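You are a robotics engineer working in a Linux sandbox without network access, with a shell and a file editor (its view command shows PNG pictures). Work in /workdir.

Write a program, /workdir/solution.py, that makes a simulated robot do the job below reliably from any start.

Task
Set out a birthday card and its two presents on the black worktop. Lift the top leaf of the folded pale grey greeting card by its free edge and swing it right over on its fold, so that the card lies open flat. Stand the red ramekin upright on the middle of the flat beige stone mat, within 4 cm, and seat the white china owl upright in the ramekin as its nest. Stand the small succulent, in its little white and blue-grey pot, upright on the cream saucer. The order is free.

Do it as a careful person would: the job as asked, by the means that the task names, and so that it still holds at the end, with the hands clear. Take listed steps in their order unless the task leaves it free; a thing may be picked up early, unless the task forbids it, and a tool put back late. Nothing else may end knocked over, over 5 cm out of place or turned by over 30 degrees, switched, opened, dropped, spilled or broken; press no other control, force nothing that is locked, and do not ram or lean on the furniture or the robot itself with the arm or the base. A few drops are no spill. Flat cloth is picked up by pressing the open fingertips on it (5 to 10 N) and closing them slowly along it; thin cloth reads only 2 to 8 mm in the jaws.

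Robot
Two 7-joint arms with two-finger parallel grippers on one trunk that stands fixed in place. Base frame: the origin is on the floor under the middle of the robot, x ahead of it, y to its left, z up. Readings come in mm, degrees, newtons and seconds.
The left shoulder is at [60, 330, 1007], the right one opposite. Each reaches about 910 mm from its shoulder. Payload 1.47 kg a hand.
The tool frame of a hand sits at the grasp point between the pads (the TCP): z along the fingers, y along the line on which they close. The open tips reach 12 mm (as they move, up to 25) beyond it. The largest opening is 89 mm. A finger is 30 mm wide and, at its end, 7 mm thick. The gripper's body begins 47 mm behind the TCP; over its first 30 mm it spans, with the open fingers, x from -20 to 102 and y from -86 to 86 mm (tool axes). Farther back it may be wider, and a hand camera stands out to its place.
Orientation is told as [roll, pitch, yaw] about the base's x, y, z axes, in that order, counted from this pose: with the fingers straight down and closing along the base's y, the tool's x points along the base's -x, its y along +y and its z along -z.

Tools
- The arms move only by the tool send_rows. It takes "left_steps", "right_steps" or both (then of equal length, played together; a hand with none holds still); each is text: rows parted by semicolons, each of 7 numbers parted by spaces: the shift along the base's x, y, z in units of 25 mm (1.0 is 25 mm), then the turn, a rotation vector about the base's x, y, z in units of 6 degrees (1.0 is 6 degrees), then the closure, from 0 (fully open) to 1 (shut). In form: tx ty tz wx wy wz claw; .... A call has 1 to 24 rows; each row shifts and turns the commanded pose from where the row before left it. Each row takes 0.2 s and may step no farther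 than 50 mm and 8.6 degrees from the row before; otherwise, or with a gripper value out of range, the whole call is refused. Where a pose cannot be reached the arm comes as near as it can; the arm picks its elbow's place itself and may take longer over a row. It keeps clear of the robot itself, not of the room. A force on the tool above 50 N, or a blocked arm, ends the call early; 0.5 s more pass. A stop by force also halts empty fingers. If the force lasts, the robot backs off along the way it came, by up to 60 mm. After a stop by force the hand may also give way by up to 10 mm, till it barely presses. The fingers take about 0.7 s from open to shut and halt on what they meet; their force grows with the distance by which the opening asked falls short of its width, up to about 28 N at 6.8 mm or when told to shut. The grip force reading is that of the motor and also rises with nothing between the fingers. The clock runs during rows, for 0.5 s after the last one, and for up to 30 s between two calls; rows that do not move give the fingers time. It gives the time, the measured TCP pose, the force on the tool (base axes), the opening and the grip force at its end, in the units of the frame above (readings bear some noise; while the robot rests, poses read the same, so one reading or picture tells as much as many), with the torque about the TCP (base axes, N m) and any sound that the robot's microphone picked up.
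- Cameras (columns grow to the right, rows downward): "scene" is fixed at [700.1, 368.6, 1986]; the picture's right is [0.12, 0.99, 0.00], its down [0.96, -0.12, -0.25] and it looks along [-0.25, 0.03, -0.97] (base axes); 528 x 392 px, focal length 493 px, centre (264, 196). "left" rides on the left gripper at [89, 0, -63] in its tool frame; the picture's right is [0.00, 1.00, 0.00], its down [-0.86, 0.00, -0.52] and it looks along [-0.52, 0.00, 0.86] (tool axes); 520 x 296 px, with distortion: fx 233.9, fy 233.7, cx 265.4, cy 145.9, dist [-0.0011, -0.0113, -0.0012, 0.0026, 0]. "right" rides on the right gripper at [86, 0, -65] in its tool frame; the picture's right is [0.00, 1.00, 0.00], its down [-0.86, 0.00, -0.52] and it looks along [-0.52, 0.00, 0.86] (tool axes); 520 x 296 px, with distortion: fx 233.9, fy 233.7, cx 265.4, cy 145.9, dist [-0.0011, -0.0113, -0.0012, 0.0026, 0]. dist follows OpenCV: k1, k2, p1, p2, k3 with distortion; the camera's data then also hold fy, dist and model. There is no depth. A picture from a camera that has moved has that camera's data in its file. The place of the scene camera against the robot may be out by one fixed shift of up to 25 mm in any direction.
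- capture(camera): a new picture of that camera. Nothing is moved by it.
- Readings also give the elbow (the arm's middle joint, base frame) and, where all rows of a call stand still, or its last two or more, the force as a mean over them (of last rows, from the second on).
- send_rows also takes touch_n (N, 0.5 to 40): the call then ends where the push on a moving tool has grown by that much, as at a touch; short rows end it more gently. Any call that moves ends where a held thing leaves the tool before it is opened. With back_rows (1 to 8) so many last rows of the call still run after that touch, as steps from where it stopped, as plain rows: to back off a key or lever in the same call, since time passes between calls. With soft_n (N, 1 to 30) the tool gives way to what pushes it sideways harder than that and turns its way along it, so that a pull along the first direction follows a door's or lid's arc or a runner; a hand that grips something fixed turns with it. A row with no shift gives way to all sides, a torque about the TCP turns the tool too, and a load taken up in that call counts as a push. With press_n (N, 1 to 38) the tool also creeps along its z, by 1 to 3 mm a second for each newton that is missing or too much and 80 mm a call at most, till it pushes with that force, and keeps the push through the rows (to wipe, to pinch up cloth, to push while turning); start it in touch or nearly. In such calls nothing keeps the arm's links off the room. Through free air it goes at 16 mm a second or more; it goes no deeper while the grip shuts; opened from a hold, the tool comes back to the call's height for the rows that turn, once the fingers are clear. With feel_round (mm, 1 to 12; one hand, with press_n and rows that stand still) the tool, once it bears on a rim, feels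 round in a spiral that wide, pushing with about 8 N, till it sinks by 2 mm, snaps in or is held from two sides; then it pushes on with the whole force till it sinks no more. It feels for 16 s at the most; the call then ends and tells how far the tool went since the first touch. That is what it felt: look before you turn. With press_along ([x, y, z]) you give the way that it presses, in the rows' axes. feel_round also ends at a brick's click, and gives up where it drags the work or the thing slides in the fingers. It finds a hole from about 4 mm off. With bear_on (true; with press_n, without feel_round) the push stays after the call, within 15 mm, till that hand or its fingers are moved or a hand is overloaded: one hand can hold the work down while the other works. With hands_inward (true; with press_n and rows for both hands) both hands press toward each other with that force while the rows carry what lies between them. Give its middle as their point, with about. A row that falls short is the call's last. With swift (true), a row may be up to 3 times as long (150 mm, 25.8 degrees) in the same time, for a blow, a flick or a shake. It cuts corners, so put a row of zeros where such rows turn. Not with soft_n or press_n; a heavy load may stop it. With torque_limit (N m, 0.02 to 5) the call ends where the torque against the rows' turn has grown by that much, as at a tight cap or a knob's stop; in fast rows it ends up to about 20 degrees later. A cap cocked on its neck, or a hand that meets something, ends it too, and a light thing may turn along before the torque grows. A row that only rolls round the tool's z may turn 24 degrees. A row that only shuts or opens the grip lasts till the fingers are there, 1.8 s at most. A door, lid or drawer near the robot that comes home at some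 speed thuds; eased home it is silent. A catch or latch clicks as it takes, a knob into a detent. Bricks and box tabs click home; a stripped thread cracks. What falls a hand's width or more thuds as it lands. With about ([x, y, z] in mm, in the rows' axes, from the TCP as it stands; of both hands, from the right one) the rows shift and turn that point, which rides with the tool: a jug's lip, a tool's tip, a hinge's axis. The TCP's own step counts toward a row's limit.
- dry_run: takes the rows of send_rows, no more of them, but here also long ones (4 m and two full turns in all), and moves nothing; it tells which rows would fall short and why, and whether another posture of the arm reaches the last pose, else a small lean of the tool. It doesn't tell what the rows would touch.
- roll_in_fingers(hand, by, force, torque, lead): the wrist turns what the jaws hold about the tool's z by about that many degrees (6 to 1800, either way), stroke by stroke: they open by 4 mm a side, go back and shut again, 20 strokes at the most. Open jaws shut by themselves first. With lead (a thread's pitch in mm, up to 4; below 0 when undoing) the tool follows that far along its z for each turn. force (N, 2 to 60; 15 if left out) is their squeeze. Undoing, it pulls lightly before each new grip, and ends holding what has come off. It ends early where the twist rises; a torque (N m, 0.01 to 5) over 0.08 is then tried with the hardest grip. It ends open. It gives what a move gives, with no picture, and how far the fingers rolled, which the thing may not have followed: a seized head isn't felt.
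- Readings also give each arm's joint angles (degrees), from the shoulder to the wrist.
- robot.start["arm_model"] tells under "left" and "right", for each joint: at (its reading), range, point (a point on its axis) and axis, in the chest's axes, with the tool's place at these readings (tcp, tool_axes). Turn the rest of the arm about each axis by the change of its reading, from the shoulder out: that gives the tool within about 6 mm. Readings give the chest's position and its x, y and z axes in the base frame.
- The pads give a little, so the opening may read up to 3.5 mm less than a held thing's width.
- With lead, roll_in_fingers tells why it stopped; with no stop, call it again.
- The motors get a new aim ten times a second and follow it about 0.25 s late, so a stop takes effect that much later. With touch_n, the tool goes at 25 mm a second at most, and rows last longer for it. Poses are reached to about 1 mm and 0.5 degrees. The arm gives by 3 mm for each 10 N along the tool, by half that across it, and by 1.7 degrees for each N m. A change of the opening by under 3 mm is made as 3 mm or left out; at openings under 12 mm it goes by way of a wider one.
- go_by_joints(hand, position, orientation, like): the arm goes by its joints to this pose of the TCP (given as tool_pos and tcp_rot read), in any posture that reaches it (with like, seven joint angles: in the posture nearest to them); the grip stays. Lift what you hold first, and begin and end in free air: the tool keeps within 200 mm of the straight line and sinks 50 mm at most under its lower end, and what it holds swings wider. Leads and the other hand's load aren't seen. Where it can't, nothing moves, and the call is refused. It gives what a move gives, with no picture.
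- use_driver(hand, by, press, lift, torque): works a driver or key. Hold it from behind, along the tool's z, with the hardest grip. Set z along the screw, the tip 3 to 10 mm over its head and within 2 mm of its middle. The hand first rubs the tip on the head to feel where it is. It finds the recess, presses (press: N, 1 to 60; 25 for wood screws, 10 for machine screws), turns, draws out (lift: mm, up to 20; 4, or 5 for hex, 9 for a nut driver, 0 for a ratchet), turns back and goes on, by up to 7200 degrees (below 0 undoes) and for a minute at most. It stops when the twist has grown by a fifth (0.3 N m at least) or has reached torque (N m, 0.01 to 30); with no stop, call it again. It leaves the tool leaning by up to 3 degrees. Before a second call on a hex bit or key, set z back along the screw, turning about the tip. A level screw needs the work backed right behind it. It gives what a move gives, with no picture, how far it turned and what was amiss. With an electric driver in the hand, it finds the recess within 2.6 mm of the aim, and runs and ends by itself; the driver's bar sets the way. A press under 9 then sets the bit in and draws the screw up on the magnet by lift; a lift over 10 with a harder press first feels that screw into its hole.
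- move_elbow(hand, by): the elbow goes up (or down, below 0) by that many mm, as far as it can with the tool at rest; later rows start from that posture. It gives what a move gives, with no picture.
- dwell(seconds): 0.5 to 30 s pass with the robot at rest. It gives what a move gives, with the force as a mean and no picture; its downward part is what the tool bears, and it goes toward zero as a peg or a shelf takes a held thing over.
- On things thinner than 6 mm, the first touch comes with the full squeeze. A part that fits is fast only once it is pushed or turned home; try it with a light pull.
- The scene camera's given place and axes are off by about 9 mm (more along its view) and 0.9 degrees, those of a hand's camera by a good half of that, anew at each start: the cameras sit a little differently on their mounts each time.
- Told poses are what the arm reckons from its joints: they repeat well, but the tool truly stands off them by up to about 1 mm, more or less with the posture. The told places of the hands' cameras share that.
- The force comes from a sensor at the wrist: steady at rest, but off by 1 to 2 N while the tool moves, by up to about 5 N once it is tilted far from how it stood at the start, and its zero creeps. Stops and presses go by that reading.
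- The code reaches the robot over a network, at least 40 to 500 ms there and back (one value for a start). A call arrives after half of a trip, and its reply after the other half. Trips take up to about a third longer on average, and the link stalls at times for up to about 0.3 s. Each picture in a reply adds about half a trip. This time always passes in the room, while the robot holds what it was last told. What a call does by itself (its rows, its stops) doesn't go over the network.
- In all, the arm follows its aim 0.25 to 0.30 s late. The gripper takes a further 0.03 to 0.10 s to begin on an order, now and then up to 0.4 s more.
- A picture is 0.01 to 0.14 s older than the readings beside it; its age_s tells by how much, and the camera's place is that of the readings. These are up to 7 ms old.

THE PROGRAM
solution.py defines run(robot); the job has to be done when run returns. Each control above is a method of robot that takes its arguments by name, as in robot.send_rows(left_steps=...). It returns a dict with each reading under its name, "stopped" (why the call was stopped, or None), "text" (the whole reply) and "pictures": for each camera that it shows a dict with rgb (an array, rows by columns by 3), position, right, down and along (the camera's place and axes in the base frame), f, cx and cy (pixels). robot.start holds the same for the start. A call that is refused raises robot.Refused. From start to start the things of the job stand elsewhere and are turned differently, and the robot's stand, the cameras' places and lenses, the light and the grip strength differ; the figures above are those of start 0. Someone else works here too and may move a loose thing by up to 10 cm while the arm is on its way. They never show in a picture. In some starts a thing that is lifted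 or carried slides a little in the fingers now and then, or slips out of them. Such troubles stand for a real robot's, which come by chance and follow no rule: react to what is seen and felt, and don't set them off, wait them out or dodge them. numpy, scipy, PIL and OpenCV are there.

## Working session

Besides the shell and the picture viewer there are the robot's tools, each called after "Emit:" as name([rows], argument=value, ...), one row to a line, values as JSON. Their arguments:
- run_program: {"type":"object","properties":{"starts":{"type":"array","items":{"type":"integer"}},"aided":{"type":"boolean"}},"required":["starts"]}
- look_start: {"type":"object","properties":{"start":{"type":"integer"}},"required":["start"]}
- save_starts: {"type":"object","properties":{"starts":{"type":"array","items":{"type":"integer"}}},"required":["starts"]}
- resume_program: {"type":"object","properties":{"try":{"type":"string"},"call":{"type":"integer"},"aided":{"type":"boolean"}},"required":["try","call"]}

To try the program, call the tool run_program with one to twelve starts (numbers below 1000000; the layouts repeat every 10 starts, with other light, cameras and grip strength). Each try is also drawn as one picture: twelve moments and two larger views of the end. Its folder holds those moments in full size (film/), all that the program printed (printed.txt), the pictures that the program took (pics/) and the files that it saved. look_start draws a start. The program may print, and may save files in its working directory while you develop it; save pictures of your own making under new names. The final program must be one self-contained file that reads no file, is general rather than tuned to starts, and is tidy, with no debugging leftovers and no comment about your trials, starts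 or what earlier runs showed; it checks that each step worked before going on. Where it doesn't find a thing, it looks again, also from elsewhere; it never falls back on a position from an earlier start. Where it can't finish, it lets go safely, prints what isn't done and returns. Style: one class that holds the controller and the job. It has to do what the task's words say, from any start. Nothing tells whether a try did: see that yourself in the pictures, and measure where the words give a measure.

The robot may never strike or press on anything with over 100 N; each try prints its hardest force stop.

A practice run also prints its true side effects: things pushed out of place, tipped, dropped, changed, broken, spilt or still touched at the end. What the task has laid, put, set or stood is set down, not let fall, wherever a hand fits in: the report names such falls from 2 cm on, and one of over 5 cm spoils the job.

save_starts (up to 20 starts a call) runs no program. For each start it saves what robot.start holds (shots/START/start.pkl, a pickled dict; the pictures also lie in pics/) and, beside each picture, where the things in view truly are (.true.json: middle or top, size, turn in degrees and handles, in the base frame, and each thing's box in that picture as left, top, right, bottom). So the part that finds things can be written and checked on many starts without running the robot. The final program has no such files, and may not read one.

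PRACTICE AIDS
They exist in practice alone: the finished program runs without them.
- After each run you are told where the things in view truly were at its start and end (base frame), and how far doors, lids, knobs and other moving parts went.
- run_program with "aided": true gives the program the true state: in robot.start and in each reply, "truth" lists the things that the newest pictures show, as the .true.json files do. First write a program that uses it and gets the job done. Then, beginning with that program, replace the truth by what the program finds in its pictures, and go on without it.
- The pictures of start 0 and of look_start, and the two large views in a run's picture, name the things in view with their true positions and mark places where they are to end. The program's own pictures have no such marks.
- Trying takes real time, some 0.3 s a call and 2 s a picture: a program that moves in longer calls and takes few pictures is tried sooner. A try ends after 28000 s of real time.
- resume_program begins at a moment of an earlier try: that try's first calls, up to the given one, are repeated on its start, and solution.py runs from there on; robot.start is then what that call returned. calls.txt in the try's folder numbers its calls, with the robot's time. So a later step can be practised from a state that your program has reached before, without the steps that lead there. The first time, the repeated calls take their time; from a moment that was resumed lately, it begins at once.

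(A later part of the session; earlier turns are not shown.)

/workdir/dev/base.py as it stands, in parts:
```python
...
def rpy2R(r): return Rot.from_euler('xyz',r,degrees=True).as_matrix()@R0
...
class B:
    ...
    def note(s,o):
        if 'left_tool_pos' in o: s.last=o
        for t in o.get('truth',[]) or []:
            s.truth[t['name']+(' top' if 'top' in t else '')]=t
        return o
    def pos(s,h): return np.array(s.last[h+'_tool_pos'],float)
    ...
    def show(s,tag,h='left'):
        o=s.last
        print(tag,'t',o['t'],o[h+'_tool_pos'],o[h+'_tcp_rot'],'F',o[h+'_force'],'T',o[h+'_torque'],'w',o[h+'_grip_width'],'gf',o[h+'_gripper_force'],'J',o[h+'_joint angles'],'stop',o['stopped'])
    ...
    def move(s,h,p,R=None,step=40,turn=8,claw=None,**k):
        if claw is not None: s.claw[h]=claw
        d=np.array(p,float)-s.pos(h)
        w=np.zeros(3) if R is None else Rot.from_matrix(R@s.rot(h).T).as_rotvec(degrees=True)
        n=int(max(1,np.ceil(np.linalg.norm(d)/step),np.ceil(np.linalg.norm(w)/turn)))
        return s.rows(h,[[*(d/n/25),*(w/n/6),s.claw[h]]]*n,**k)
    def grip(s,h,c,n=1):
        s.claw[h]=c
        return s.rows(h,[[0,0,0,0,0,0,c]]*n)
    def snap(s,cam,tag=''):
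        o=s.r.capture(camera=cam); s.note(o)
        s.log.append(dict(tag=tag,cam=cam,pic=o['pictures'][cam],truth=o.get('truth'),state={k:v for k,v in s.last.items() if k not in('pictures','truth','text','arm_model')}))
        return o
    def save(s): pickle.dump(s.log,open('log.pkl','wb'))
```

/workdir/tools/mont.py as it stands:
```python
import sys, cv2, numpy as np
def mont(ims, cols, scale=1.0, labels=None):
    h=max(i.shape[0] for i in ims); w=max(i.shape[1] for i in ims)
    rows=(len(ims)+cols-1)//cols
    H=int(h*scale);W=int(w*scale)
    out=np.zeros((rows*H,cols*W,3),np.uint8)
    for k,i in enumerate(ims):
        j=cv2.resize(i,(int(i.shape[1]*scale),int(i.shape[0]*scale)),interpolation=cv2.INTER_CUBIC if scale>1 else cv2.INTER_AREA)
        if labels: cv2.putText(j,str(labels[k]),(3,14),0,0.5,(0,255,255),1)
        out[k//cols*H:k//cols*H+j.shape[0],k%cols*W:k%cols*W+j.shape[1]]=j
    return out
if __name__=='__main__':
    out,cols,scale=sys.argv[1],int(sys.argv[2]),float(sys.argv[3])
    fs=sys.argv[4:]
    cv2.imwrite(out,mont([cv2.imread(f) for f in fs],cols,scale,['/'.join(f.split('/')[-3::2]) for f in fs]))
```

View /workdir/view/a.png

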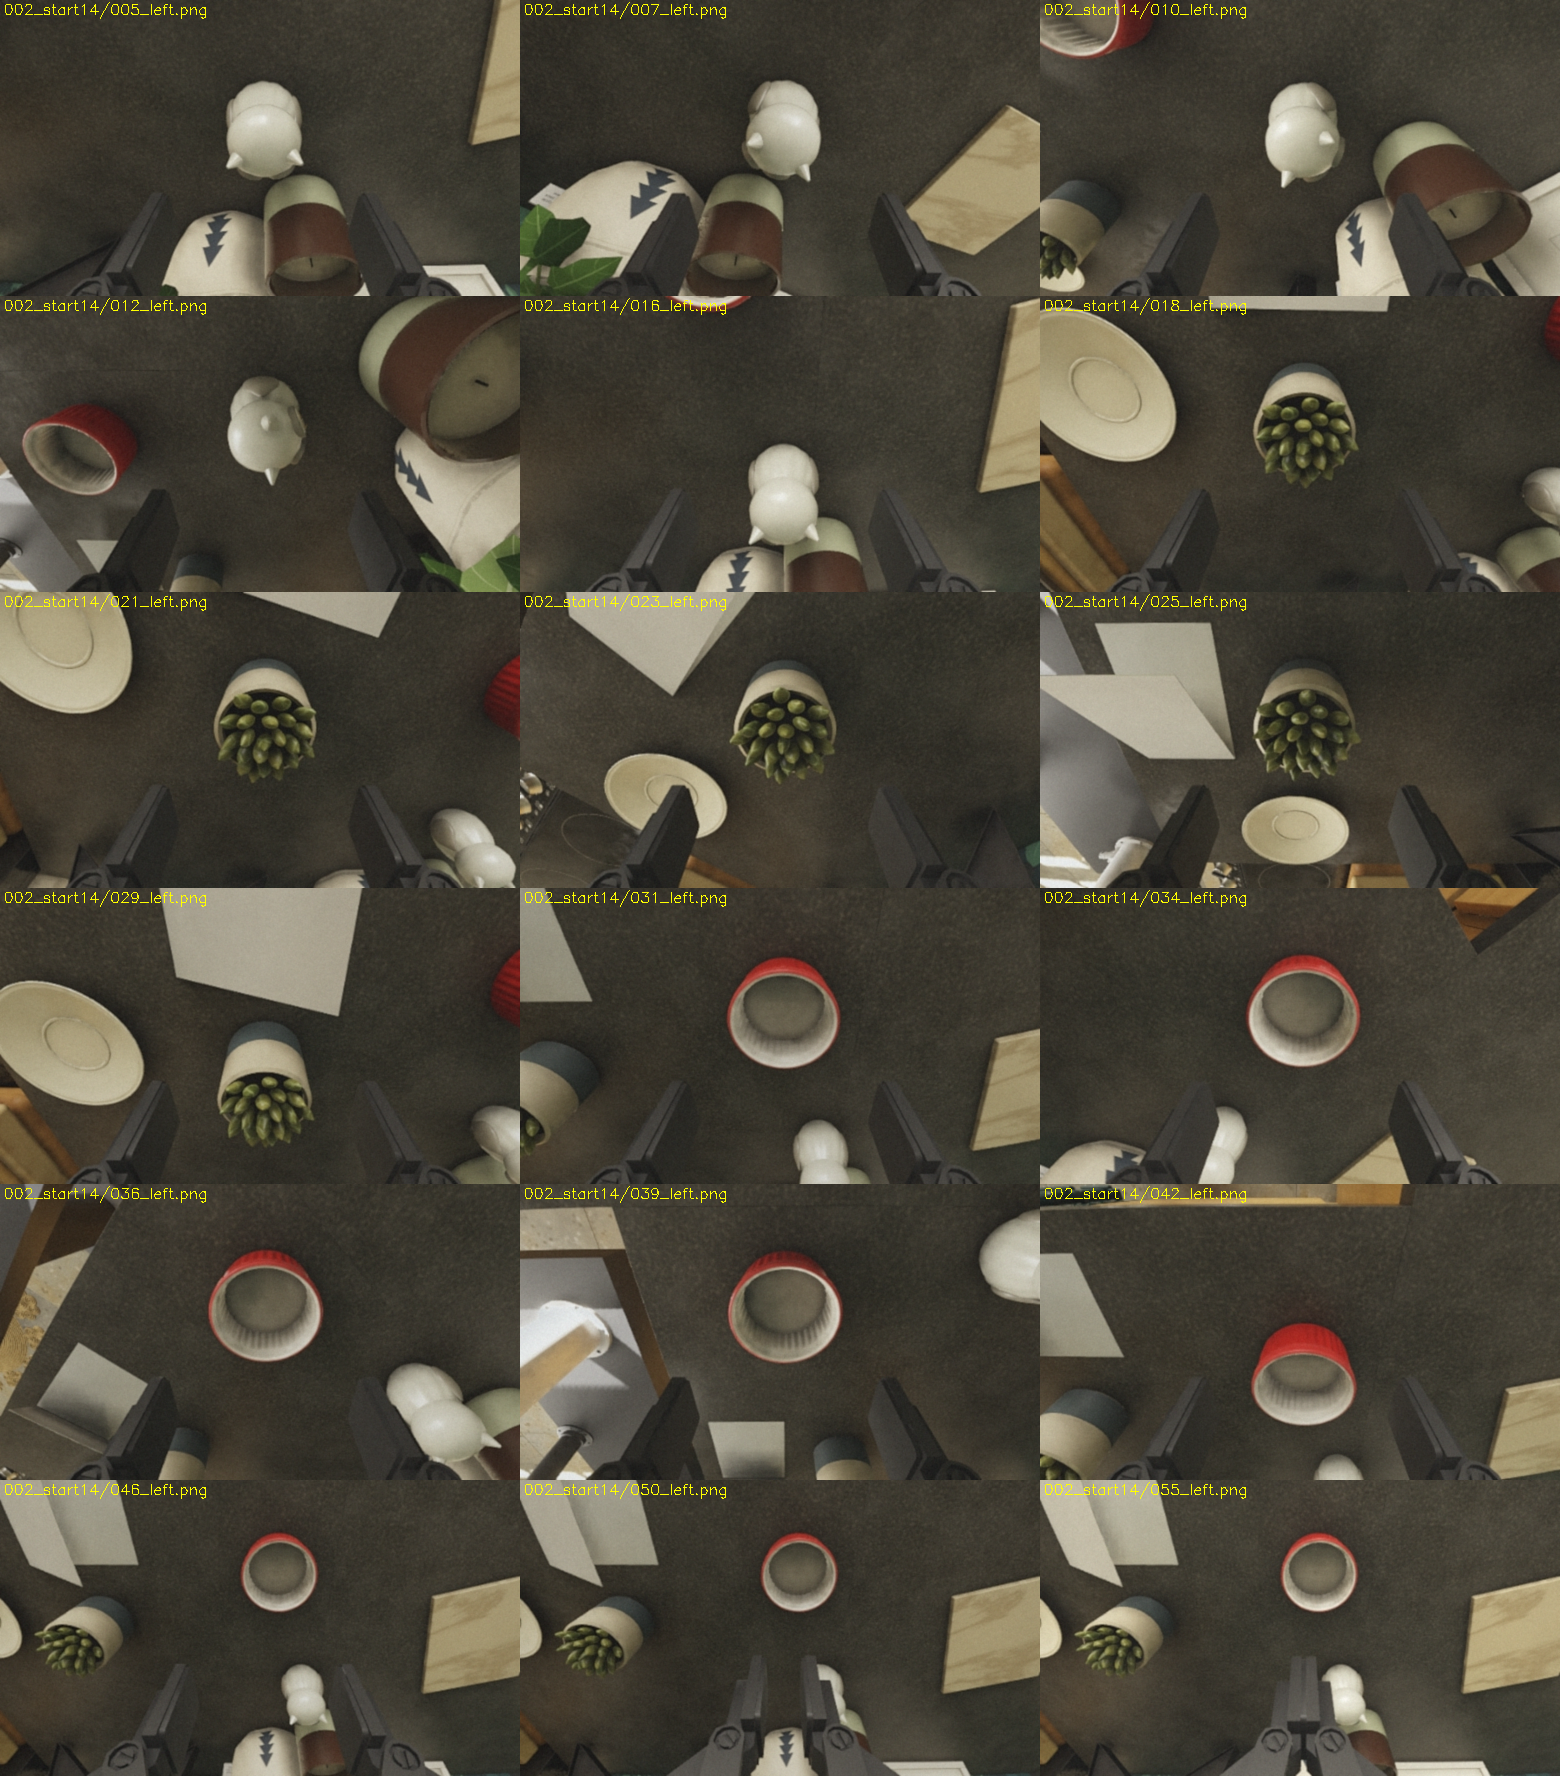

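```bash
cd /workdir; cat > dev/e2.py <<'E'
def run(robot):
    b=B(robot); T=b.truth; h='left'
    piv=np.array(T['greeting card back leaf']['pivot'])
    def pose(a,r,tilt=None):
        p=piv+r*np.array([0,np.cos(np.radians(a)),np.sin(np.radians(a))])
        return p,rpy2R([(a if tilt is None else tilt)-90,0,0])
    def st(tag):
        b.snap('right',tag); b.show(tag); print('   leaf',T['greeting card back leaf']['now'],T['greeting card back leaf']['pivot'],T['greeting card']['centre'],T['greeting card']['yaw'], b.last['left_elbow'])
    b.move('right',[250,-250,1150])
    b.move('right',[300,-330,1150],rpy2R([45,0,0]))
    p,R=pose(32,200)
    b.move(h,p+[0,0,100],R,claw=0.6); st('pre')
    b.move(h,p,R); st('pre2'); b.snap('left')
    p,R=pose(32,145)
    b.move(h,p,R,step=15); st('at'); b.snap('left')
    b.grip(h,1.0); st('grip'); b.snap('left')
    for a in range(38,153,6):
        p,R=pose(a,145)
        o=b.move(h,p,R,step=20)
        if (a-32)%18==0 or a>140: st('a%d'%a)
        if o['stopped']: break
    b.grip(h,0.7); st('open'); b.snap('left')
    p,R=pose(a,200)
    b.move(h,p,R,step=10); st('out'); b.snap('left')
    robot.dwell(seconds=5); st('wait')
    b.move(h,b.pos(h)+[0,100,150],rpy2R([0,0,0])); st('end')
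    b.save()
E
cat dev/base.py dev/e2.py > solution.py
```

```text
(no output)
```

Emit:
run_program(starts=[15], aided=true)

```text
start 15: the program ran to its end; ended at 47 s after 51 calls; force stops 0; side effects: card was pushed out of place; picture: runs/003_start15/film.png
truly, at the start (base frame, mm): greeting card back leaf middle [400.0, 245.0, 951.0], turned to 31.9 degrees (shut 0.0, open 180.0); ramekin middle [426.0, 489.0, 933.0], turned -63.0 degrees; stone plant mat middle [341.0, 723.0, 914.0], turned 77.0 degrees; white china owl middle [616.0, 523.0, 958.0], turned -104.0 degrees; ramekin top [426.0, 489.0, 918.0], turned -63.0 degrees; small succulent middle [669.0, 416.0, 956.0], turned -179.0 degrees; saucer top [657.0, 211.0, 916.0], turned -172.0 degrees; greeting card middle [400.0, 257.0, 910.0], turned 0.0 degrees; front left hob knob middle [360.0, -155.0, 862.0], turned to 0.0 degrees (shut 0.0, open -270.0); two-tone candle jar middle [777.0, 611.0, 965.0], turned -90.0 degrees; rear left hob knob middle [360.0, -225.0, 862.0], turned to 0.0 degrees (shut 0.0, open -270.0)
truly, at the end (base frame, mm): greeting card back leaf middle [400.0, 105.0, 910.0], turned to 48.0 degrees (shut 0.0, open 180.0); ramekin middle [426.0, 489.0, 933.0], turned -63.0 degrees; stone plant mat middle [341.0, 723.0, 914.0], turned 77.0 degrees; white china owl middle [616.0, 523.0, 958.0], turned -104.0 degrees; ramekin top [426.0, 489.0, 918.0], turned -63.0 degrees; small succulent middle [669.0, 416.0, 956.0], turned -179.0 degrees; saucer top [657.0, 211.0, 916.0], turned -172.0 degrees; greeting card middle [400.0, 130.0, 967.0], turned -1.0 degrees; rear right hob knob middle [360.0, -295.0, 862.0], turned to 0.0 degrees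 (shut 0.0, open -270.0); front right hob knob middle [360.0, -365.0, 862.0], turned to 0.0 degrees (shut 0.0, open -270.0); rear left hob knob middle [360.0, -225.0, 862.0], turned to 0.0 degrees (shut 0.0, open -270.0); top left oven knob middle [360.0, -455.0, 862.0], turned to 0.0 degrees (shut 0.0, open 270.0); front left hob knob middle [360.0, -155.0, 862.0], turned to 0.0 degrees (shut 0.0, open -270.0); saucer middle [657.0, 211.0, 920.0], turned -172.0 degrees; scone middle [688.0, -268.0, 985.0]
truly, parts that move: greeting card back leaf turns from 0 (shut) to 180 (open) degrees: 31.9 at the start, 31.5 to 62.1 on the way, 48 at the end; front left hob knob turns from 0 (shut) to -270 (open) degrees: 0 at the start, 0 to 0 on the way, 0 at the end; rear left hob knob turns from 0 (shut) to -270 (open) degrees: 0 at the start, 0 to 0 on the way, 0 at the end; rear right hob knob turns from 0 (shut) to -270 (open) degrees: 0 at the start, 0 to 0 on the way, 0 at the end; front right hob knob turns from 0 (shut) to -270 (open) degrees: 0 at the start, 0 to 0 on the way, 0 at the end; top left oven knob turns from 0 (shut) to 270 (open) degrees: 0 at the start, 0 to 0 on the way, 0 at the end; left unit top drawer slides from 0 (shut) to 420 (open) mm: 0 at the start, 0 to 0 on the way, 0 at the end; bottom left oven knob turns from 0 (shut) to 270 (open) degrees: 0 at the start, 0 to 0 on the way, 0 at the end
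[-5.9, 206.0, 1270.0]
a86 t 21.7 [400.3, 192.9, 1056.2] [-4.0, 0.0, -0.1] F [-0.5, 0.1, 5.1] T [-0.24, -0.1, -0.03] w 0.4 gf 22.3 J [-51.4, -43.5, 49.7, 122.6, 35.6, 89.9, 168.4] stop None
   leaf 62.0 [400.0, 183.0, 911.0] [400.0, 251.0, 940.0] 0.0 [-19.1, 167.0, 1243.0]
a104 t 24.8 [399.9, 148.5, 1051.5] [14.0, 0.0, 0.2] F [-0.5, -1.0, 6.3] T [0.03, -0.01, 0.03] w 0.4 gf 23.0 J [-62.7, -58.8, 62.0, 112.5, 36.0, 98.1, 171.2] stop None
   leaf 62.0 [399.0, 185.0, 910.0] [399.0, 240.0, 959.0] 0.0 [-8.0, 97.1, 1180.0]
a122 t 27.9 [399.7, 105.5, 1032.9] [32.2, 0.2, -0.4] F [-1.0, -1.4, 3.4] T [0.17, 0.03, 0.1] w 0.4 gf 23.0 J [-70.9, -76.3, 66.5, 100.7, 37.1, 107.8, 170.7] stop None
   leaf 62.0 [400.0, 185.0, 911.0] [400.0, 222.0, 975.0] 0.0 [14.0, 50.2, 1097.0]
a140 t 31.2 [399.9, 71.9, 1004.4] [50.1, 0.1, -0.1] F [0.9, -0.3, -0.4] T [0.08, 0.09, 0.14] w 0.4 gf 23.2 J [-77.9, -93.2, 64.9, 88.1, 38.2, 117.3, 169.2] stop None
   leaf 62.1 [400.0, 184.0, 912.0] [400.0, 201.0, 984.0] 0.0 [45.0, 33.0, 1012.9]
a146 t 32.4 [400.2, 63.3, 992.0] [55.9, 0.2, 0.0] F [0.5, -0.9, -0.8] T [0.2, 0.05, 0.1] w 0.4 gf 23.0 J [-78.7, -95.7, 66.6, 84.4, 36.2, 118.4, 170.5] stop None
   leaf 62.1 [400.0, 184.0, 911.0] [400.0, 193.0, 985.0] 0.0 [49.8, 33.1, 999.1]
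a152 t 33.6 [399.9, 55.6, 979.3] [61.7, -0.2, 0.0] F [0.9, -1.0, -0.6] T [0.17, 0.07, 0.15] w 0.4 gf 22.6 J [-79.5, -98.3, 67.9, 80.8, 34.3, 119.5, 171.9] stop None
   leaf 62.1 [400.0, 184.0, 911.0] [400.0, 185.0, 985.0] 0.0 [54.9, 33.0, 983.9]
open t 35.0 [399.7, 55.0, 979.0] [61.8, -0.2, -0.1] F [0.6, -0.7, -0.8] T [0.19, 0.05, 0.12] w 26.9 gf 0.0 J [-79.4, -98.3, 67.9, 80.8, 34.3, 119.4, 171.9] stop None
   leaf 62.1 [400.0, 184.0, 911.0] [400.0, 178.0, 985.0] 0.0 [54.0, 32.8, 984.1]
out t 37.5 [400.3, 5.5, 1004.8] [62.3, -0.2, 0.2] F [0.8, -0.9, -0.6] T [0.17, 0.07, 0.14] w 26.9 gf 0.0 J [-88.9, -93.2, 63.6, 59.4, 36.3, 130.4, 175.7] stop None
   leaf 48.0 [400.0, 179.0, 911.0] [400.0, 130.0, 967.0] -1.0 [101.1, 35.0, 1014.1]
wait t 37.5 [400.3, 5.5, 1004.8] [62.3, -0.2, 0.2] F [0.8, -0.9, -0.6] T [0.17, 0.07, 0.14] w 26.9 gf 0.0 J [-88.9, -93.2, 63.6, 59.4, 36.3, 130.4, 175.7] stop None
   leaf 48.0 [400.0, 179.0, 911.0] [400.0, 130.0, 967.0] -1.0 [101.1, 35.0, 1014.1]
end t 46.5 [400.3, 105.6, 1155.6] [-0.1, 0.2, -0.4] F [0.2, -0.2, 0.0] T [0.01, 0.03, 0.01] w 26.9 gf 0.1 J [-84.3, -65.3, 47.3, 91.3, 57.2, 127.5, 163.0] stop None
   leaf 48.0 [400.0, 179.0, 911.0] [400.0, 130.0, 967.0] -1.0 [73.1, 76.1, 1161.9]
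```

```bash
cd /workdir; cat runs/003_start15/printed.txt | head -24; ls runs/003_start15/pics/*.png | tr '\n' ' '; python3 tools/mont.py view/a.png 3 1 $(ls runs/003_start15/pics/*.png | tail -n +4)
```

```text
pre t 6.5 [400.7, 352.9, 1117.9] [-58.1, 0.0, -0.1] F [-0.4, -0.1, -0.4] T [-0.02, -0.07, -0.02] w 35.7 gf 0.1 J [-56.6, -11.0, 17.6, 116.1, 48.1, 112.8, 142.9] stop None
   leaf 31.9 [400.0, 183.0, 911.0] [400.0, 257.0, 910.0] 0.0 [69.0, 315.0, 1303.9]
pre2 t 8.1 [399.5, 351.6, 1016.1] [-58.2, 0.0, -0.2] F [-0.3, -0.2, -0.9] T [-0.08, -0.06, -0.02] w 35.7 gf 0.1 J [-54.8, -6.9, 18.6, 127.7, 45.5, 100.0, 133.3] stop None
   leaf 31.9 [400.0, 183.0, 911.0] [400.0, 257.0, 910.0] 0.0 [81.9, 332.1, 1304.0]
at t 10.2 [400.1, 307.0, 987.8] [-57.6, 0.1, 0.2] F [-0.3, -0.1, -0.5] T [-0.02, -0.06, -0.02] w 35.7 gf 0.1 J [-51.4, -10.2, 21.5, 135.2, 49.9, 93.3, 133.3] stop None
   leaf 31.9 [400.0, 183.0, 911.0] [400.0, 257.0, 910.0] 0.0 [73.0, 315.1, 1304.1]
grip t 12.2 [400.0, 306.9, 988.2] [-57.9, 0.0, 0.2] F [-0.3, -0.2, 0.7] T [-0.22, -0.09, -0.06] w 0.4 gf 23.3 J [-51.5, -10.1, 21.5, 135.3, 50.1, 93.5, 133.1] stop None
   leaf 31.5 [400.0, 183.0, 911.0] [400.0, 257.0, 910.0] 0.0 [73.0, 316.1, 1304.1]
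a50 t 15.6 [399.5, 275.4, 1022.9] [-39.6, -0.1, 0.1] F [0.1, 0.4, 2.0] T [-0.21, -0.08, -0.01] w 0.4 gf 23.0 J [-51.3, -26.2, 29.4, 134.2, 47.3, 91.1, 144.8] stop None
   leaf 49.6 [399.0, 182.0, 911.0] [399.0, 256.0, 910.0] 0.0 [25.1, 244.8, 1290.0]
a68 t 18.7 [400.5, 237.5, 1045.8] [-21.9, 0.0, -0.3] F [-0.1, 1.1, 4.5] T [-0.28, -0.16, -0.04] w 0.4 gf 23.3 J [-48.7, -35.6, 37.3, 129.6, 41.3, 88.9, 157.4] stop None
   leaf 61.9 [400.0, 183.0, 911.0] [400.0, 256.0, 917.0] 0.0 [-5.9, 206.0, 1270.0]
a86 t 21.7 [400.3, 192.9, 1056.2] [-4.0, 0.0, -0.1] F [-0.5, 0.1, 5.1] T [-0.24, -0.1, -0.03] w 0.4 gf 22.3 J [-51.4, -43.5, 49.7, 122.6, 35.6, 89.9, 168.4] stop None
   leaf 62.0 [400.0, 183.0, 911.0] [400.0, 251.0, 940.0] 0.0 [-19.1, 167.0, 1243.0]
a104 t 24.8 [399.9, 148.5, 1051.5] [14.0, 0.0, 0.2] F [-0.5, -1.0, 6.3] T [0.03, -0.01, 0.03] w 0.4 gf 23.0 J [-62.7, -58.8, 62.0, 112.5, 36.0, 98.1, 171.2] stop None
   leaf 62.0 [399.0, 185.0, 910.0] [399.0, 240.0, 959.0] 0.0 [-8.0, 97.1, 1180.0]
a122 t 27.9 [399.7, 105.5, 1032.9] [32.2, 0.2, -0.4] F [-1.0, -1.4, 3.4] T [0.17, 0.03, 0.1] w 0.4 gf 23.0 J [-70.9, -76.3, 66.5, 100.7, 37.1, 107.8, 170.7] stop None
   leaf 62.0 [400.0, 185.0, 911.0] [400.0, 222.0, 975.0] 0.0 [14.0, 50.2, 1097.0]
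a140 t 31.2 [399.9, 71.9, 1004.4] [50.1, 0.1, -0.1] F [0.9, -0.3, -0.4] T [0.08, 0.09, 0.14] w 0.4 gf 23.2 J [-77.9, -93.2, 64.9, 88.1, 38.2, 117.3, 169.2] stop None
   leaf 62.1 [400.0, 184.0, 912.0] [400.0, 201.0, 984.0] 0.0 [45.0, 33.0, 1012.9]
a146 t 32.4 [400.2, 63.3, 992.0] [55.9, 0.2, 0.0] F [0.5, -0.9, -0.8] T [0.2, 0.05, 0.1] w 0.4 gf 23.0 J [-78.7, -95.7, 66.6, 84.4, 36.2, 118.4, 170.5] stop None
   leaf 62.1 [400.0, 184.0, 911.0] [400.0, 193.0, 985.0] 0.0 [49.8, 33.1, 999.1]
a152 t 33.6 [399.9, 55.6, 979.3] [61.7, -0.2, 0.0] F [0.9, -1.0, -0.6] T [0.17, 0.07, 0.15] w 0.4 gf 22.6 J [-79.5, -98.3, 67.9, 80.8, 34.3, 119.5, 171.9] stop None
   leaf 62.1 [400.0, 184.0, 911.0] [400.0, 185.0, 985.0] 0.0 [54.9, 33.0, 983.9]
runs/003_start15/pics/000_left.png runs/003_start15/pics/000_right.png runs/003_start15/pics/000_scene.png runs/003_start15/pics/005_right.png runs/003_start15/pics/007_right.png runs/003_start15/pics/008_left.png runs/003_start15/pics/010_right.png runs/003_start15/pics/011_left.png runs/003_start15/pics/014_right.png runs/003_start15/pics/015_left.png runs/003_start15/pics/019_right.png runs/003_start15/pics/024_right.png runs/003_start15/pics/028_right.png runs/003_start15/pics/033_right.png runs/003_start15/pics/037_right.png runs/003_start15/pics/042_right.png runs/003_start15/pics/044_right.png runs/003_start15/pics/047_right.png runs/003_start15/pics/049_right.png runs/003_start15/pics/050_left.png runs/003_start15/pics/052_right.png runs/003_start15/pics/053_left.png runs/003_start15/pics/056_right.png runs/003_start15/pics/058_right.png 
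```

View /workdir/view/a.png

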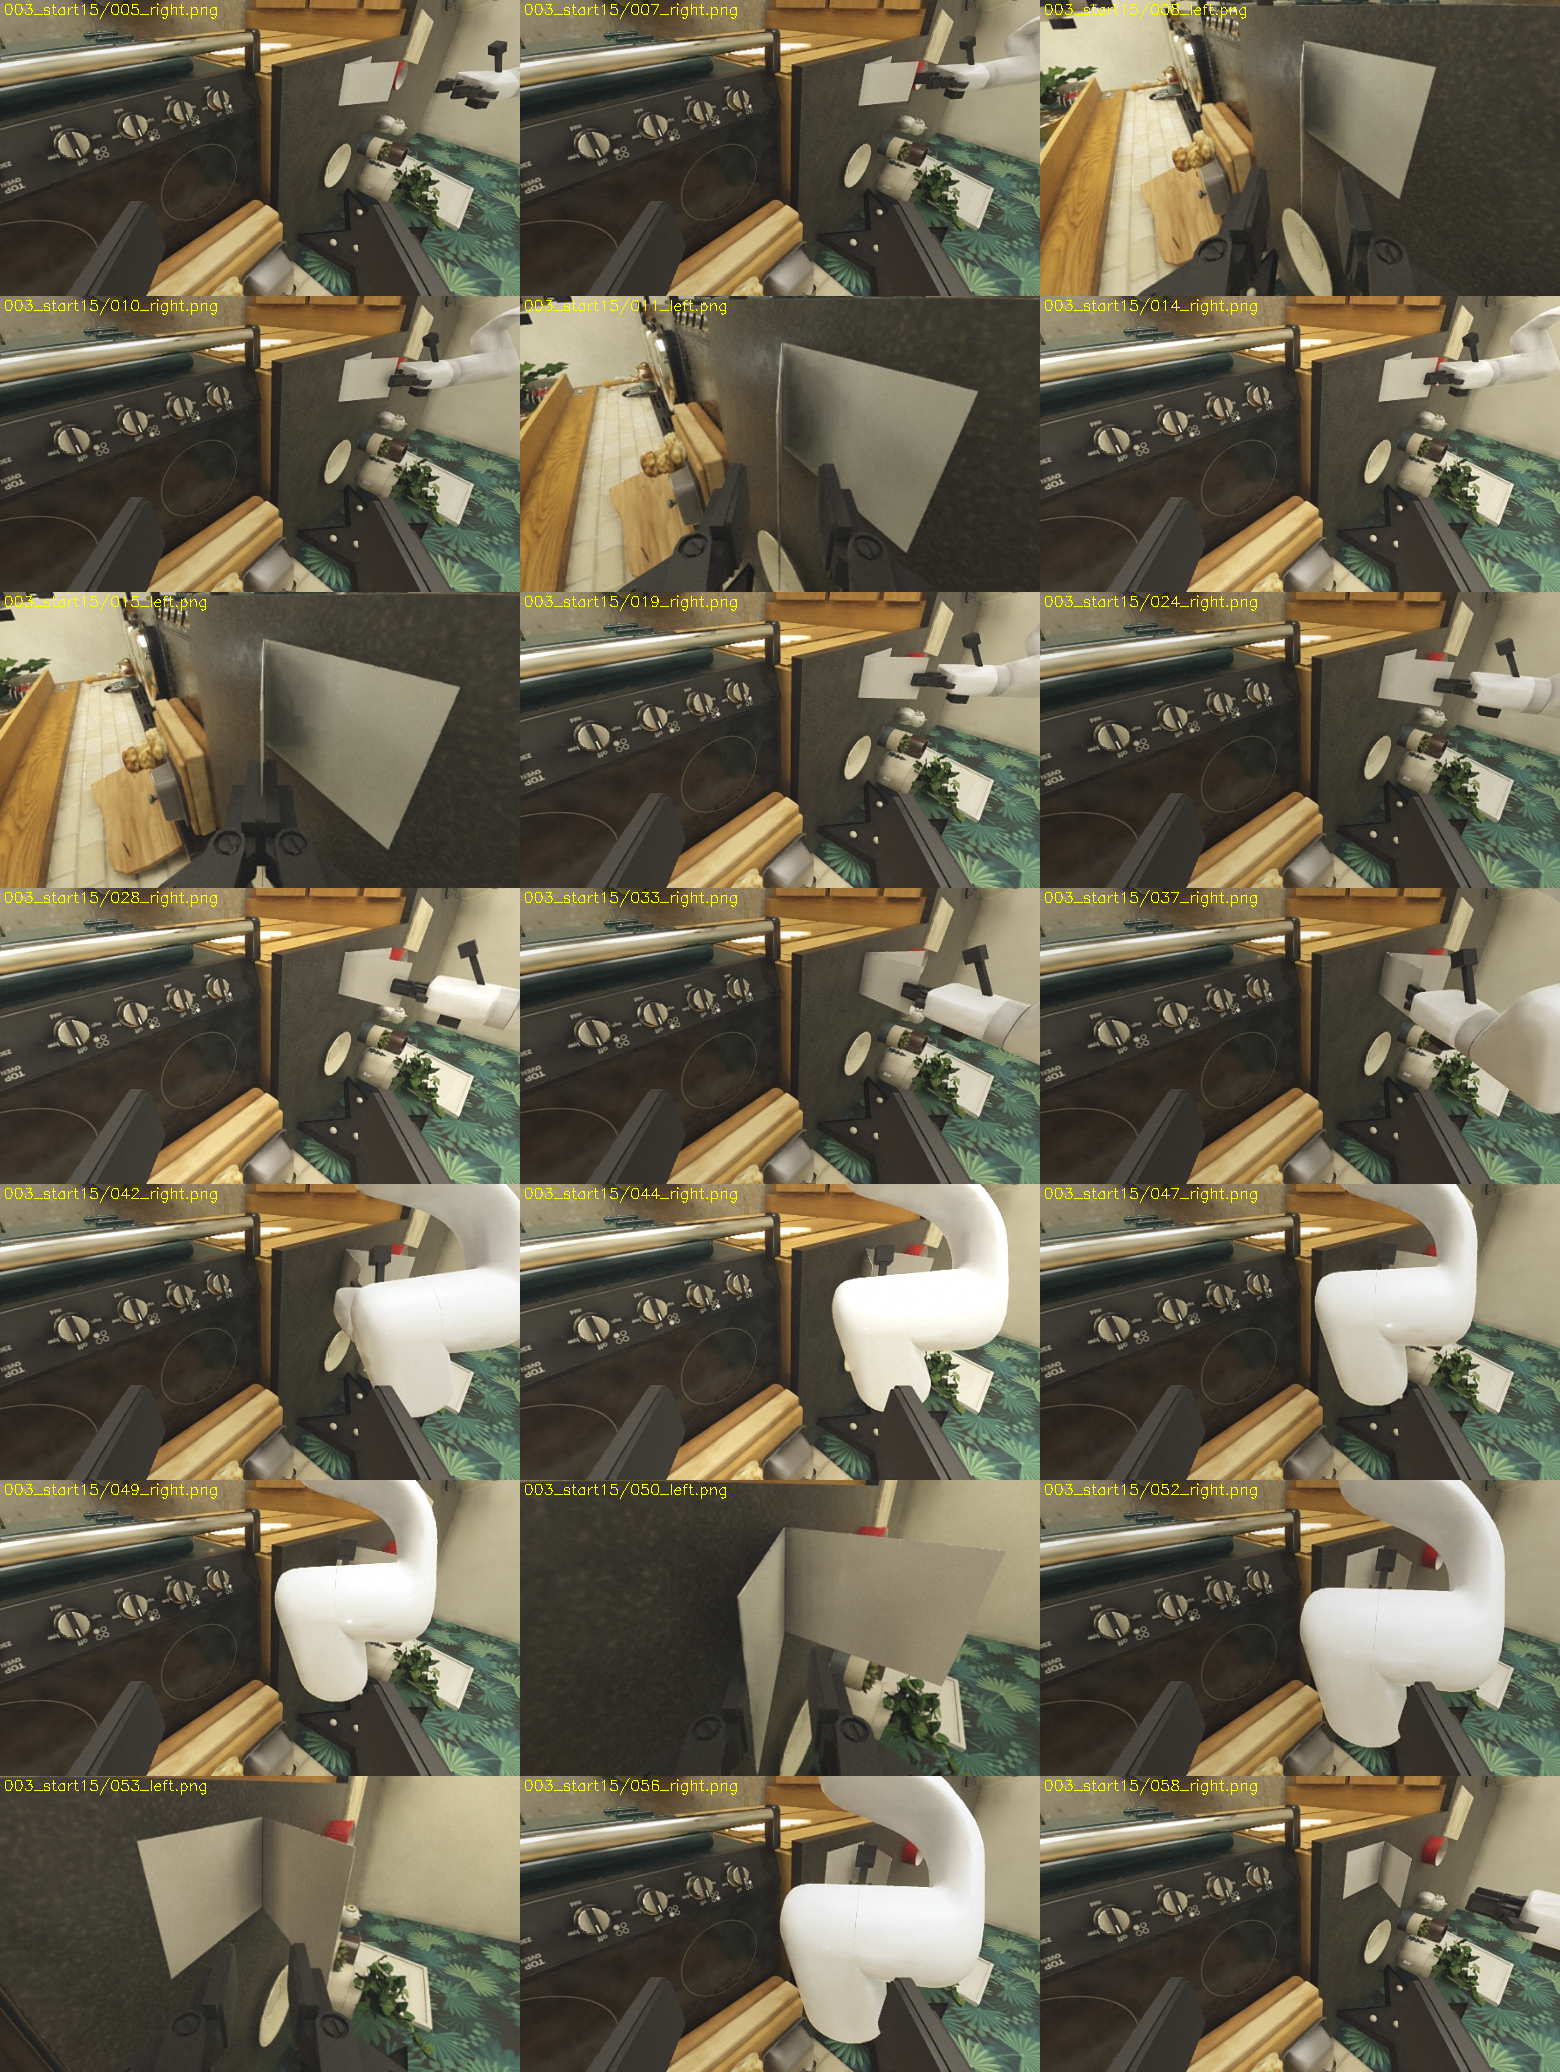

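```bash
cd /workdir; cat > tools/kin.py <<'E'
import numpy as np, pickle
from scipy.spatial.transform import Rotation as Rot
from scipy.optimize import least_squares
R0=np.diag([-1.,1.,-1.])
def rpy2R(r): return Rot.from_euler('xyz',r,degrees=True).as_matrix()@R0
S=pickle.load(open('/workdir/shots/0/start.pkl','rb'))
CH=np.array([0,0,1007.])
def rod(a,t):
    K=np.array([[0,-a[2],a[1]],[a[2],0,-a[0]],[-a[1],a[0],0]]); return np.eye(3)+np.sin(t)*K+(1-np.cos(t))*K@K
def fk(h,q):
    m=S['arm_model'][h]; R=np.eye(3); t=np.zeros(3); pts=[]
    for a,p,q0,qq in zip(m['axis'],m['point'],m['at'],q):
        p=np.array(p); pts.append(R@p+t+CH)
        Q=rod(np.array(a)/np.linalg.norm(a),np.radians(qq-q0))
        t=R@(p-Q@p)+t; R=R@Q
    return R@np.array(m['tcp'])+t+CH, R@np.array(m['tool_axes']).T, np.array(pts)
def ik(h,p,R,q0,w=0.02):
    rg=np.array(S['arm_model'][h]['range']); q0=np.clip(q0,rg[:,0]+1.1,rg[:,1]-1.1)
    def f(q):
        P,Q,_=fk(h,q); return np.r_[P-p,3*Rot.from_matrix(Q@R.T).as_rotvec(degrees=True),w*(q-q0)]
    r=least_squares(f,q0,bounds=(rg[:,0]+1,rg[:,1]-1),max_nfev=60)
    return r.x,np.linalg.norm(r.fun[:6])
E
cat > tools/r1.py <<'E'
import sys; sys.path.insert(0,'tools')
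from kin import *
np.set_printoptions(precision=0,suppress=True,linewidth=200)
q=np.array(S['right_joint angles']); print(fk('right',q)[:2])
def pose(piv,a,tilt,skew,dx,r=145):
    p=piv+[dx,0,0]+r*np.array([0,np.cos(np.radians(a)),np.sin(np.radians(a))])
    R=Rot.from_euler('x',tilt-90,degrees=True).as_matrix()@Rot.from_euler('y',-skew,degrees=True).as_matrix()@R0
    return p,R
for px,py in ((350,83),(400,133),(400,183),(450,183),(500,233),(400,280)):
    piv=np.array([px,py,911.])
    for skew in (0,20,35,50):
        out=[]
        for a,t in ((32,32),(32,90),(60,60),(60,75),(60,90),(90,90),(120,120),(150,150)):
            p,R=pose(piv,a,t,skew,-25)
            qq,e=ik('right',p,R,q)
            out.append('%d/%d:%3.0f j4=%3.0f'%(a,t,e,qq[3]))
        print(px,py,skew,' | '.join(out))
E
python3 tools/r1.py
```

```text
(array([ 319.,   28., 1185.]), array([[-1.,  0.,  0.],
       [ 0.,  1.,  0.],
       [-0.,  0., -1.]]))
350 83 0 32/32: 76 j4= 23 | 32/90:  0 j4= 80 | 60/60:  5 j4= 23 | 60/75:  0 j4= 64 | 60/90:  0 j4= 87 | 90/90:  0 j4=100 | 120/120:  0 j4=138 | 150/150:  0 j4=164
350 83 20 32/32: 40 j4= 23 | 32/90:  0 j4= 93 | 60/60:  0 j4= 61 | 60/75:  0 j4= 82 | 60/90:  0 j4= 99 | 90/90:  0 j4=112 | 120/120:  0 j4=150 | 150/150:  0 j4=177
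350 83 35 32/32: 10 j4= 23 | 32/90:  0 j4= 99 | 60/60:  0 j4= 78 | 60/75:  0 j4= 92 | 60/90:  0 j4=106 | 90/90:  0 j4=119 | 120/120:  0 j4=156 | 150/150:  0 j4=180
350 83 50 32/32:  0 j4= 58 | 32/90:  0 j4=103 | 60/60:  0 j4= 91 | 60/75:  0 j4=101 | 60/90:  0 j4=111 | 90/90:  0 j4=125 | 120/120:  0 j4=159 | 150/150:  0 j4=180
400 133 0 32/32:111 j4= 23 | 32/90:  0 j4= 49 | 60/60: 41 j4= 23 | 60/75: 11 j4= 23 | 60/90:  0 j4= 62 | 90/90:  0 j4= 81 | 120/120:  0 j4=125 | 150/150:  0 j4=153
400 133 20 32/32: 73 j4= 23 | 32/90:  0 j4= 72 | 60/60: 11 j4= 23 | 60/75:  0 j4= 57 | 60/90:  0 j4= 81 | 90/90:  0 j4= 97 | 120/120:  0 j4=138 | 150/150:  0 j4=164
400 133 35 32/32: 42 j4= 23 | 32/90:  0 j4= 81 | 60/60:  0 j4= 53 | 60/75:  0 j4= 74 | 60/90:  0 j4= 90 | 90/90:  0 j4=106 | 120/120:  0 j4=143 | 150/150:  0 j4=167
400 133 50 32/32: 10 j4= 23 | 32/90:  0 j4= 87 | 60/60:  0 j4= 74 | 60/75:  0 j4= 86 | 60/90:  0 j4= 97 | 90/90:  0 j4=112 | 120/120:  0 j4=141 | 150/150:  0 j4=164
400 183 0 32/32:137 j4= 23 | 32/90: 14 j4= 23 | 60/60: 65 j4= 23 | 60/75: 34 j4= 23 | 60/90:  1 j4= 24 | 90/90:  0 j4= 66 | 120/120:  0 j4=118 | 150/150:  0 j4=148
400 183 20 32/32:100 j4= 23 | 32/90:  0 j4= 47 | 60/60: 36 j4= 23 | 60/75:  8 j4= 23 | 60/90:  0 j4= 63 | 90/90:  0 j4= 84 | 120/120:  0 j4=131 | 150/150:  0 j4=158
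400 183 35 32/32: 70 j4= 23 | 32/90:  0 j4= 62 | 60/60: 12 j4= 23 | 60/75:  0 j4= 52 | 60/90:  0 j4= 75 | 90/90:  0 j4= 94 | 120/120:  0 j4=134 | 150/150:  0 j4=160
400 183 50 32/32: 37 j4= 23 | 32/90:  0 j4= 71 | 60/60:  0 j4= 52 | 60/75:  0 j4= 69 | 60/90:  0 j4= 83 | 90/90:  0 j4=101 | 120/120:  0 j4=132 | 150/150:  0 j4=155
450 183 0 32/32:145 j4= 23 | 32/90: 26 j4= 23 | 60/60: 76 j4= 23 | 60/75: 45 j4= 23 | 60/90: 14 j4= 23 | 90/90:  0 j4= 52 | 120/120:  0 j4=110 | 150/150:  0 j4=140
450 183 20 32/32:106 j4= 23 | 32/90:  2 j4= 24 | 60/60: 44 j4= 23 | 60/75: 17 j4= 23 | 60/90:  0 j4= 53 | 90/90:  0 j4= 77 | 120/120:  0 j4=125 | 150/150:  0 j4=150
450 183 35 32/32: 74 j4= 23 | 32/90:  0 j4= 55 | 60/60: 18 j4= 23 | 60/75:  0 j4= 42 | 60/90:  0 j4= 70 | 90/90:  0 j4= 89 | 120/120:  0 j4=129 | 150/150:  0 j4=153
450 183 50 32/32: 41 j4= 23 | 32/90:  0 j4= 66 | 60/60:  0 j4= 45 | 60/75:  0 j4= 65 | 60/90:  0 j4= 79 | 90/90:  0 j4= 97 | 120/120:  0 j4=127 | 150/150:  0 j4=151
500 233 0 32/32:179 j4= 23 | 32/90: 63 j4= 23 | 60/60:110 j4= 23 | 60/75: 80 j4= 23 | 60/90: 49 j4= 23 | 90/90: 23 j4= 23 | 120/120:  0 j4= 93 | 150/150:  0 j4=125
500 233 20 32/32:139 j4= 23 | 32/90: 38 j4= 23 | 60/60: 78 j4= 23 | 60/75: 51 j4= 23 | 60/90: 22 j4= 23 | 90/90:  0 j4= 45 | 120/120:  0 j4=109 | 150/150:  0 j4=133
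500 233 35 32/32:107 j4= 23 | 32/90: 21 j4= 23 | 60/60: 51 j4= 23 | 60/75: 28 j4= 23 | 60/90:  3 j4= 23 | 90/90:  0 j4= 67 | 120/120:  0 j4=114 | 150/150:  0 j4=138
500 233 50 32/32: 75 j4= 23 | 32/90:  7 j4= 23 | 60/60: 25 j4= 23 | 60/75:  7 j4= 23 | 60/90:  0 j4= 53 | 90/90:  0 j4= 79 | 120/120:  0 j4=113 | 150/150:  0 j4=137
400 280 0 32/32:188 j4= 23 | 32/90: 60 j4= 23 | 60/60:112 j4= 23 | 60/75: 79 j4= 23 | 60/90: 45 j4= 23 | 90/90: 16 j4= 23 | 120/120:  0 j4=102 | 150/150:  0 j4=135
400 280 20 32/32:153 j4= 23 | 32/90: 42 j4= 23 | 60/60: 85 j4= 23 | 60/75: 56 j4= 23 | 60/90: 24 j4= 23 | 90/90:  0 j4= 45 | 120/120:  0 j4=113 | 150/150:  0 j4=140
400 280 35 32/32:122 j4= 23 | 32/90: 29 j4= 23 | 60/60: 62 j4= 23 | 60/75: 37 j4= 23 | 60/90: 10 j4= 23 | 90/90:  0 j4= 63 | 120/120:  0 j4=115 | 150/150:  0 j4=143
400 280 50 32/32: 91 j4= 23 | 32/90: 18 j4= 23 | 60/60: 38 j4= 22 | 60/75: 19 j4= 23 | 60/90:  0 j4= 37 | 90/90:  0 j4= 73 | 120/120:  0 j4=113 | 150/150:  0 j4=132
```

```bash
cd /workdir; cat > dev/e3.py <<'E'
def run(robot):
    b=B(robot); T=b.truth; h='left'
    piv=np.array(T['greeting card back leaf']['pivot'])
    def pose(a,r,tilt=None,skew=0,dx=0):
        p=piv+[dx,0,0]+r*np.array([0,np.cos(np.radians(a)),np.sin(np.radians(a))])
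        t=a if tilt is None else tilt
        return p,Rot.from_euler('x',t-90,degrees=True).as_matrix()@Rot.from_euler('y',-skew,degrees=True).as_matrix()@R0
    def st(tag,h='left',cam=None):
        b.snap(cam or h,tag); b.show(tag,h); print('   leaf',T['greeting card back leaf']['now'],T['greeting card back leaf']['pivot'],T['greeting card']['centre'],T['greeting card']['yaw'], b.last[h+'_elbow'], 'FL',b.last['left_force'])
    b.move('right',[300,-100,1150])
    p,R=pose(32,200)
    b.move(h,p+[0,0,100],R,claw=0.6)
    b.move(h,p,R)
    p,R=pose(32,148)
    b.move(h,p,R,step=15)
    b.grip(h,1.0); st('grip')
    for a in (39,46,53,60):
        p,R=pose(a,149)
        o=b.move(h,p,R,step=20)
    st('60')
    b.grip(h,0.7); st('open')
    p,R=pose(60,195); b.move(h,p,R,step=15); st('out')
    R=rpy2R([-40,0,0]); tip=piv+[15,125,0]
    b.move(h,tip+[0,60,90],R,claw=1.0)
    b.move(h,tip+[0,0,10]-25*R[:,2],R); st('above')
    b.move(h,b.pos(h)+[0,0,-20],step=2,touch_n=3); st('hold')
    h='right'; sk=25; dx=-15
    b.claw[h]=0.6
    p,R=pose(58,147,90,sk,dx)
    b.move(h,p-R[:,2]*60,R); st('rpre',h)
    b.move(h,p,R,step=15); st('rcage',h)
    for a in (66,74,82,90):
        p,R=pose(a,147,90,sk,dx); b.move(h,p,R); st('r%d'%a,h)
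    b.grip(h,1.0); st('rgrip',h)
    for a in range(97,154,7):
        p,R=pose(a,148,a,sk,dx); o=b.move(h,p,R,step=20); st('r%d'%a,h,'left')
        if o['stopped']: break
    b.grip(h,0.7); st('open',h)
    b.move(h,b.pos(h)-50*R[:,2],step=10); st('out',h)
    b.move(h,b.pos(h)+[0,0,80],rpy2R([20,0,0]),claw=1); st('up',h,'left')
    R=rpy2R([20,0,0])
    for a in (140,150,160,170,176):
        p,_=pose(a,115); b.move(h,p-25*R[:,2],R,step=10); st('push%d'%a,h,'left')
    b.move(h,b.pos(h)+[0,0,-20],step=2,touch_n=3); st('flat',h,'left')
    b.move(h,b.pos(h)+[0,0,80],step=10); st('rel',h,'left')
    b.move('left',b.pos('left')+[0,0,80],step=10); st('rel2',h,'left')
    b.note(robot.dwell(seconds=10)); st('wait',h)
    b.save()
E
cat dev/base.py dev/e3.py > solution.py
```

```text
(no output)
```

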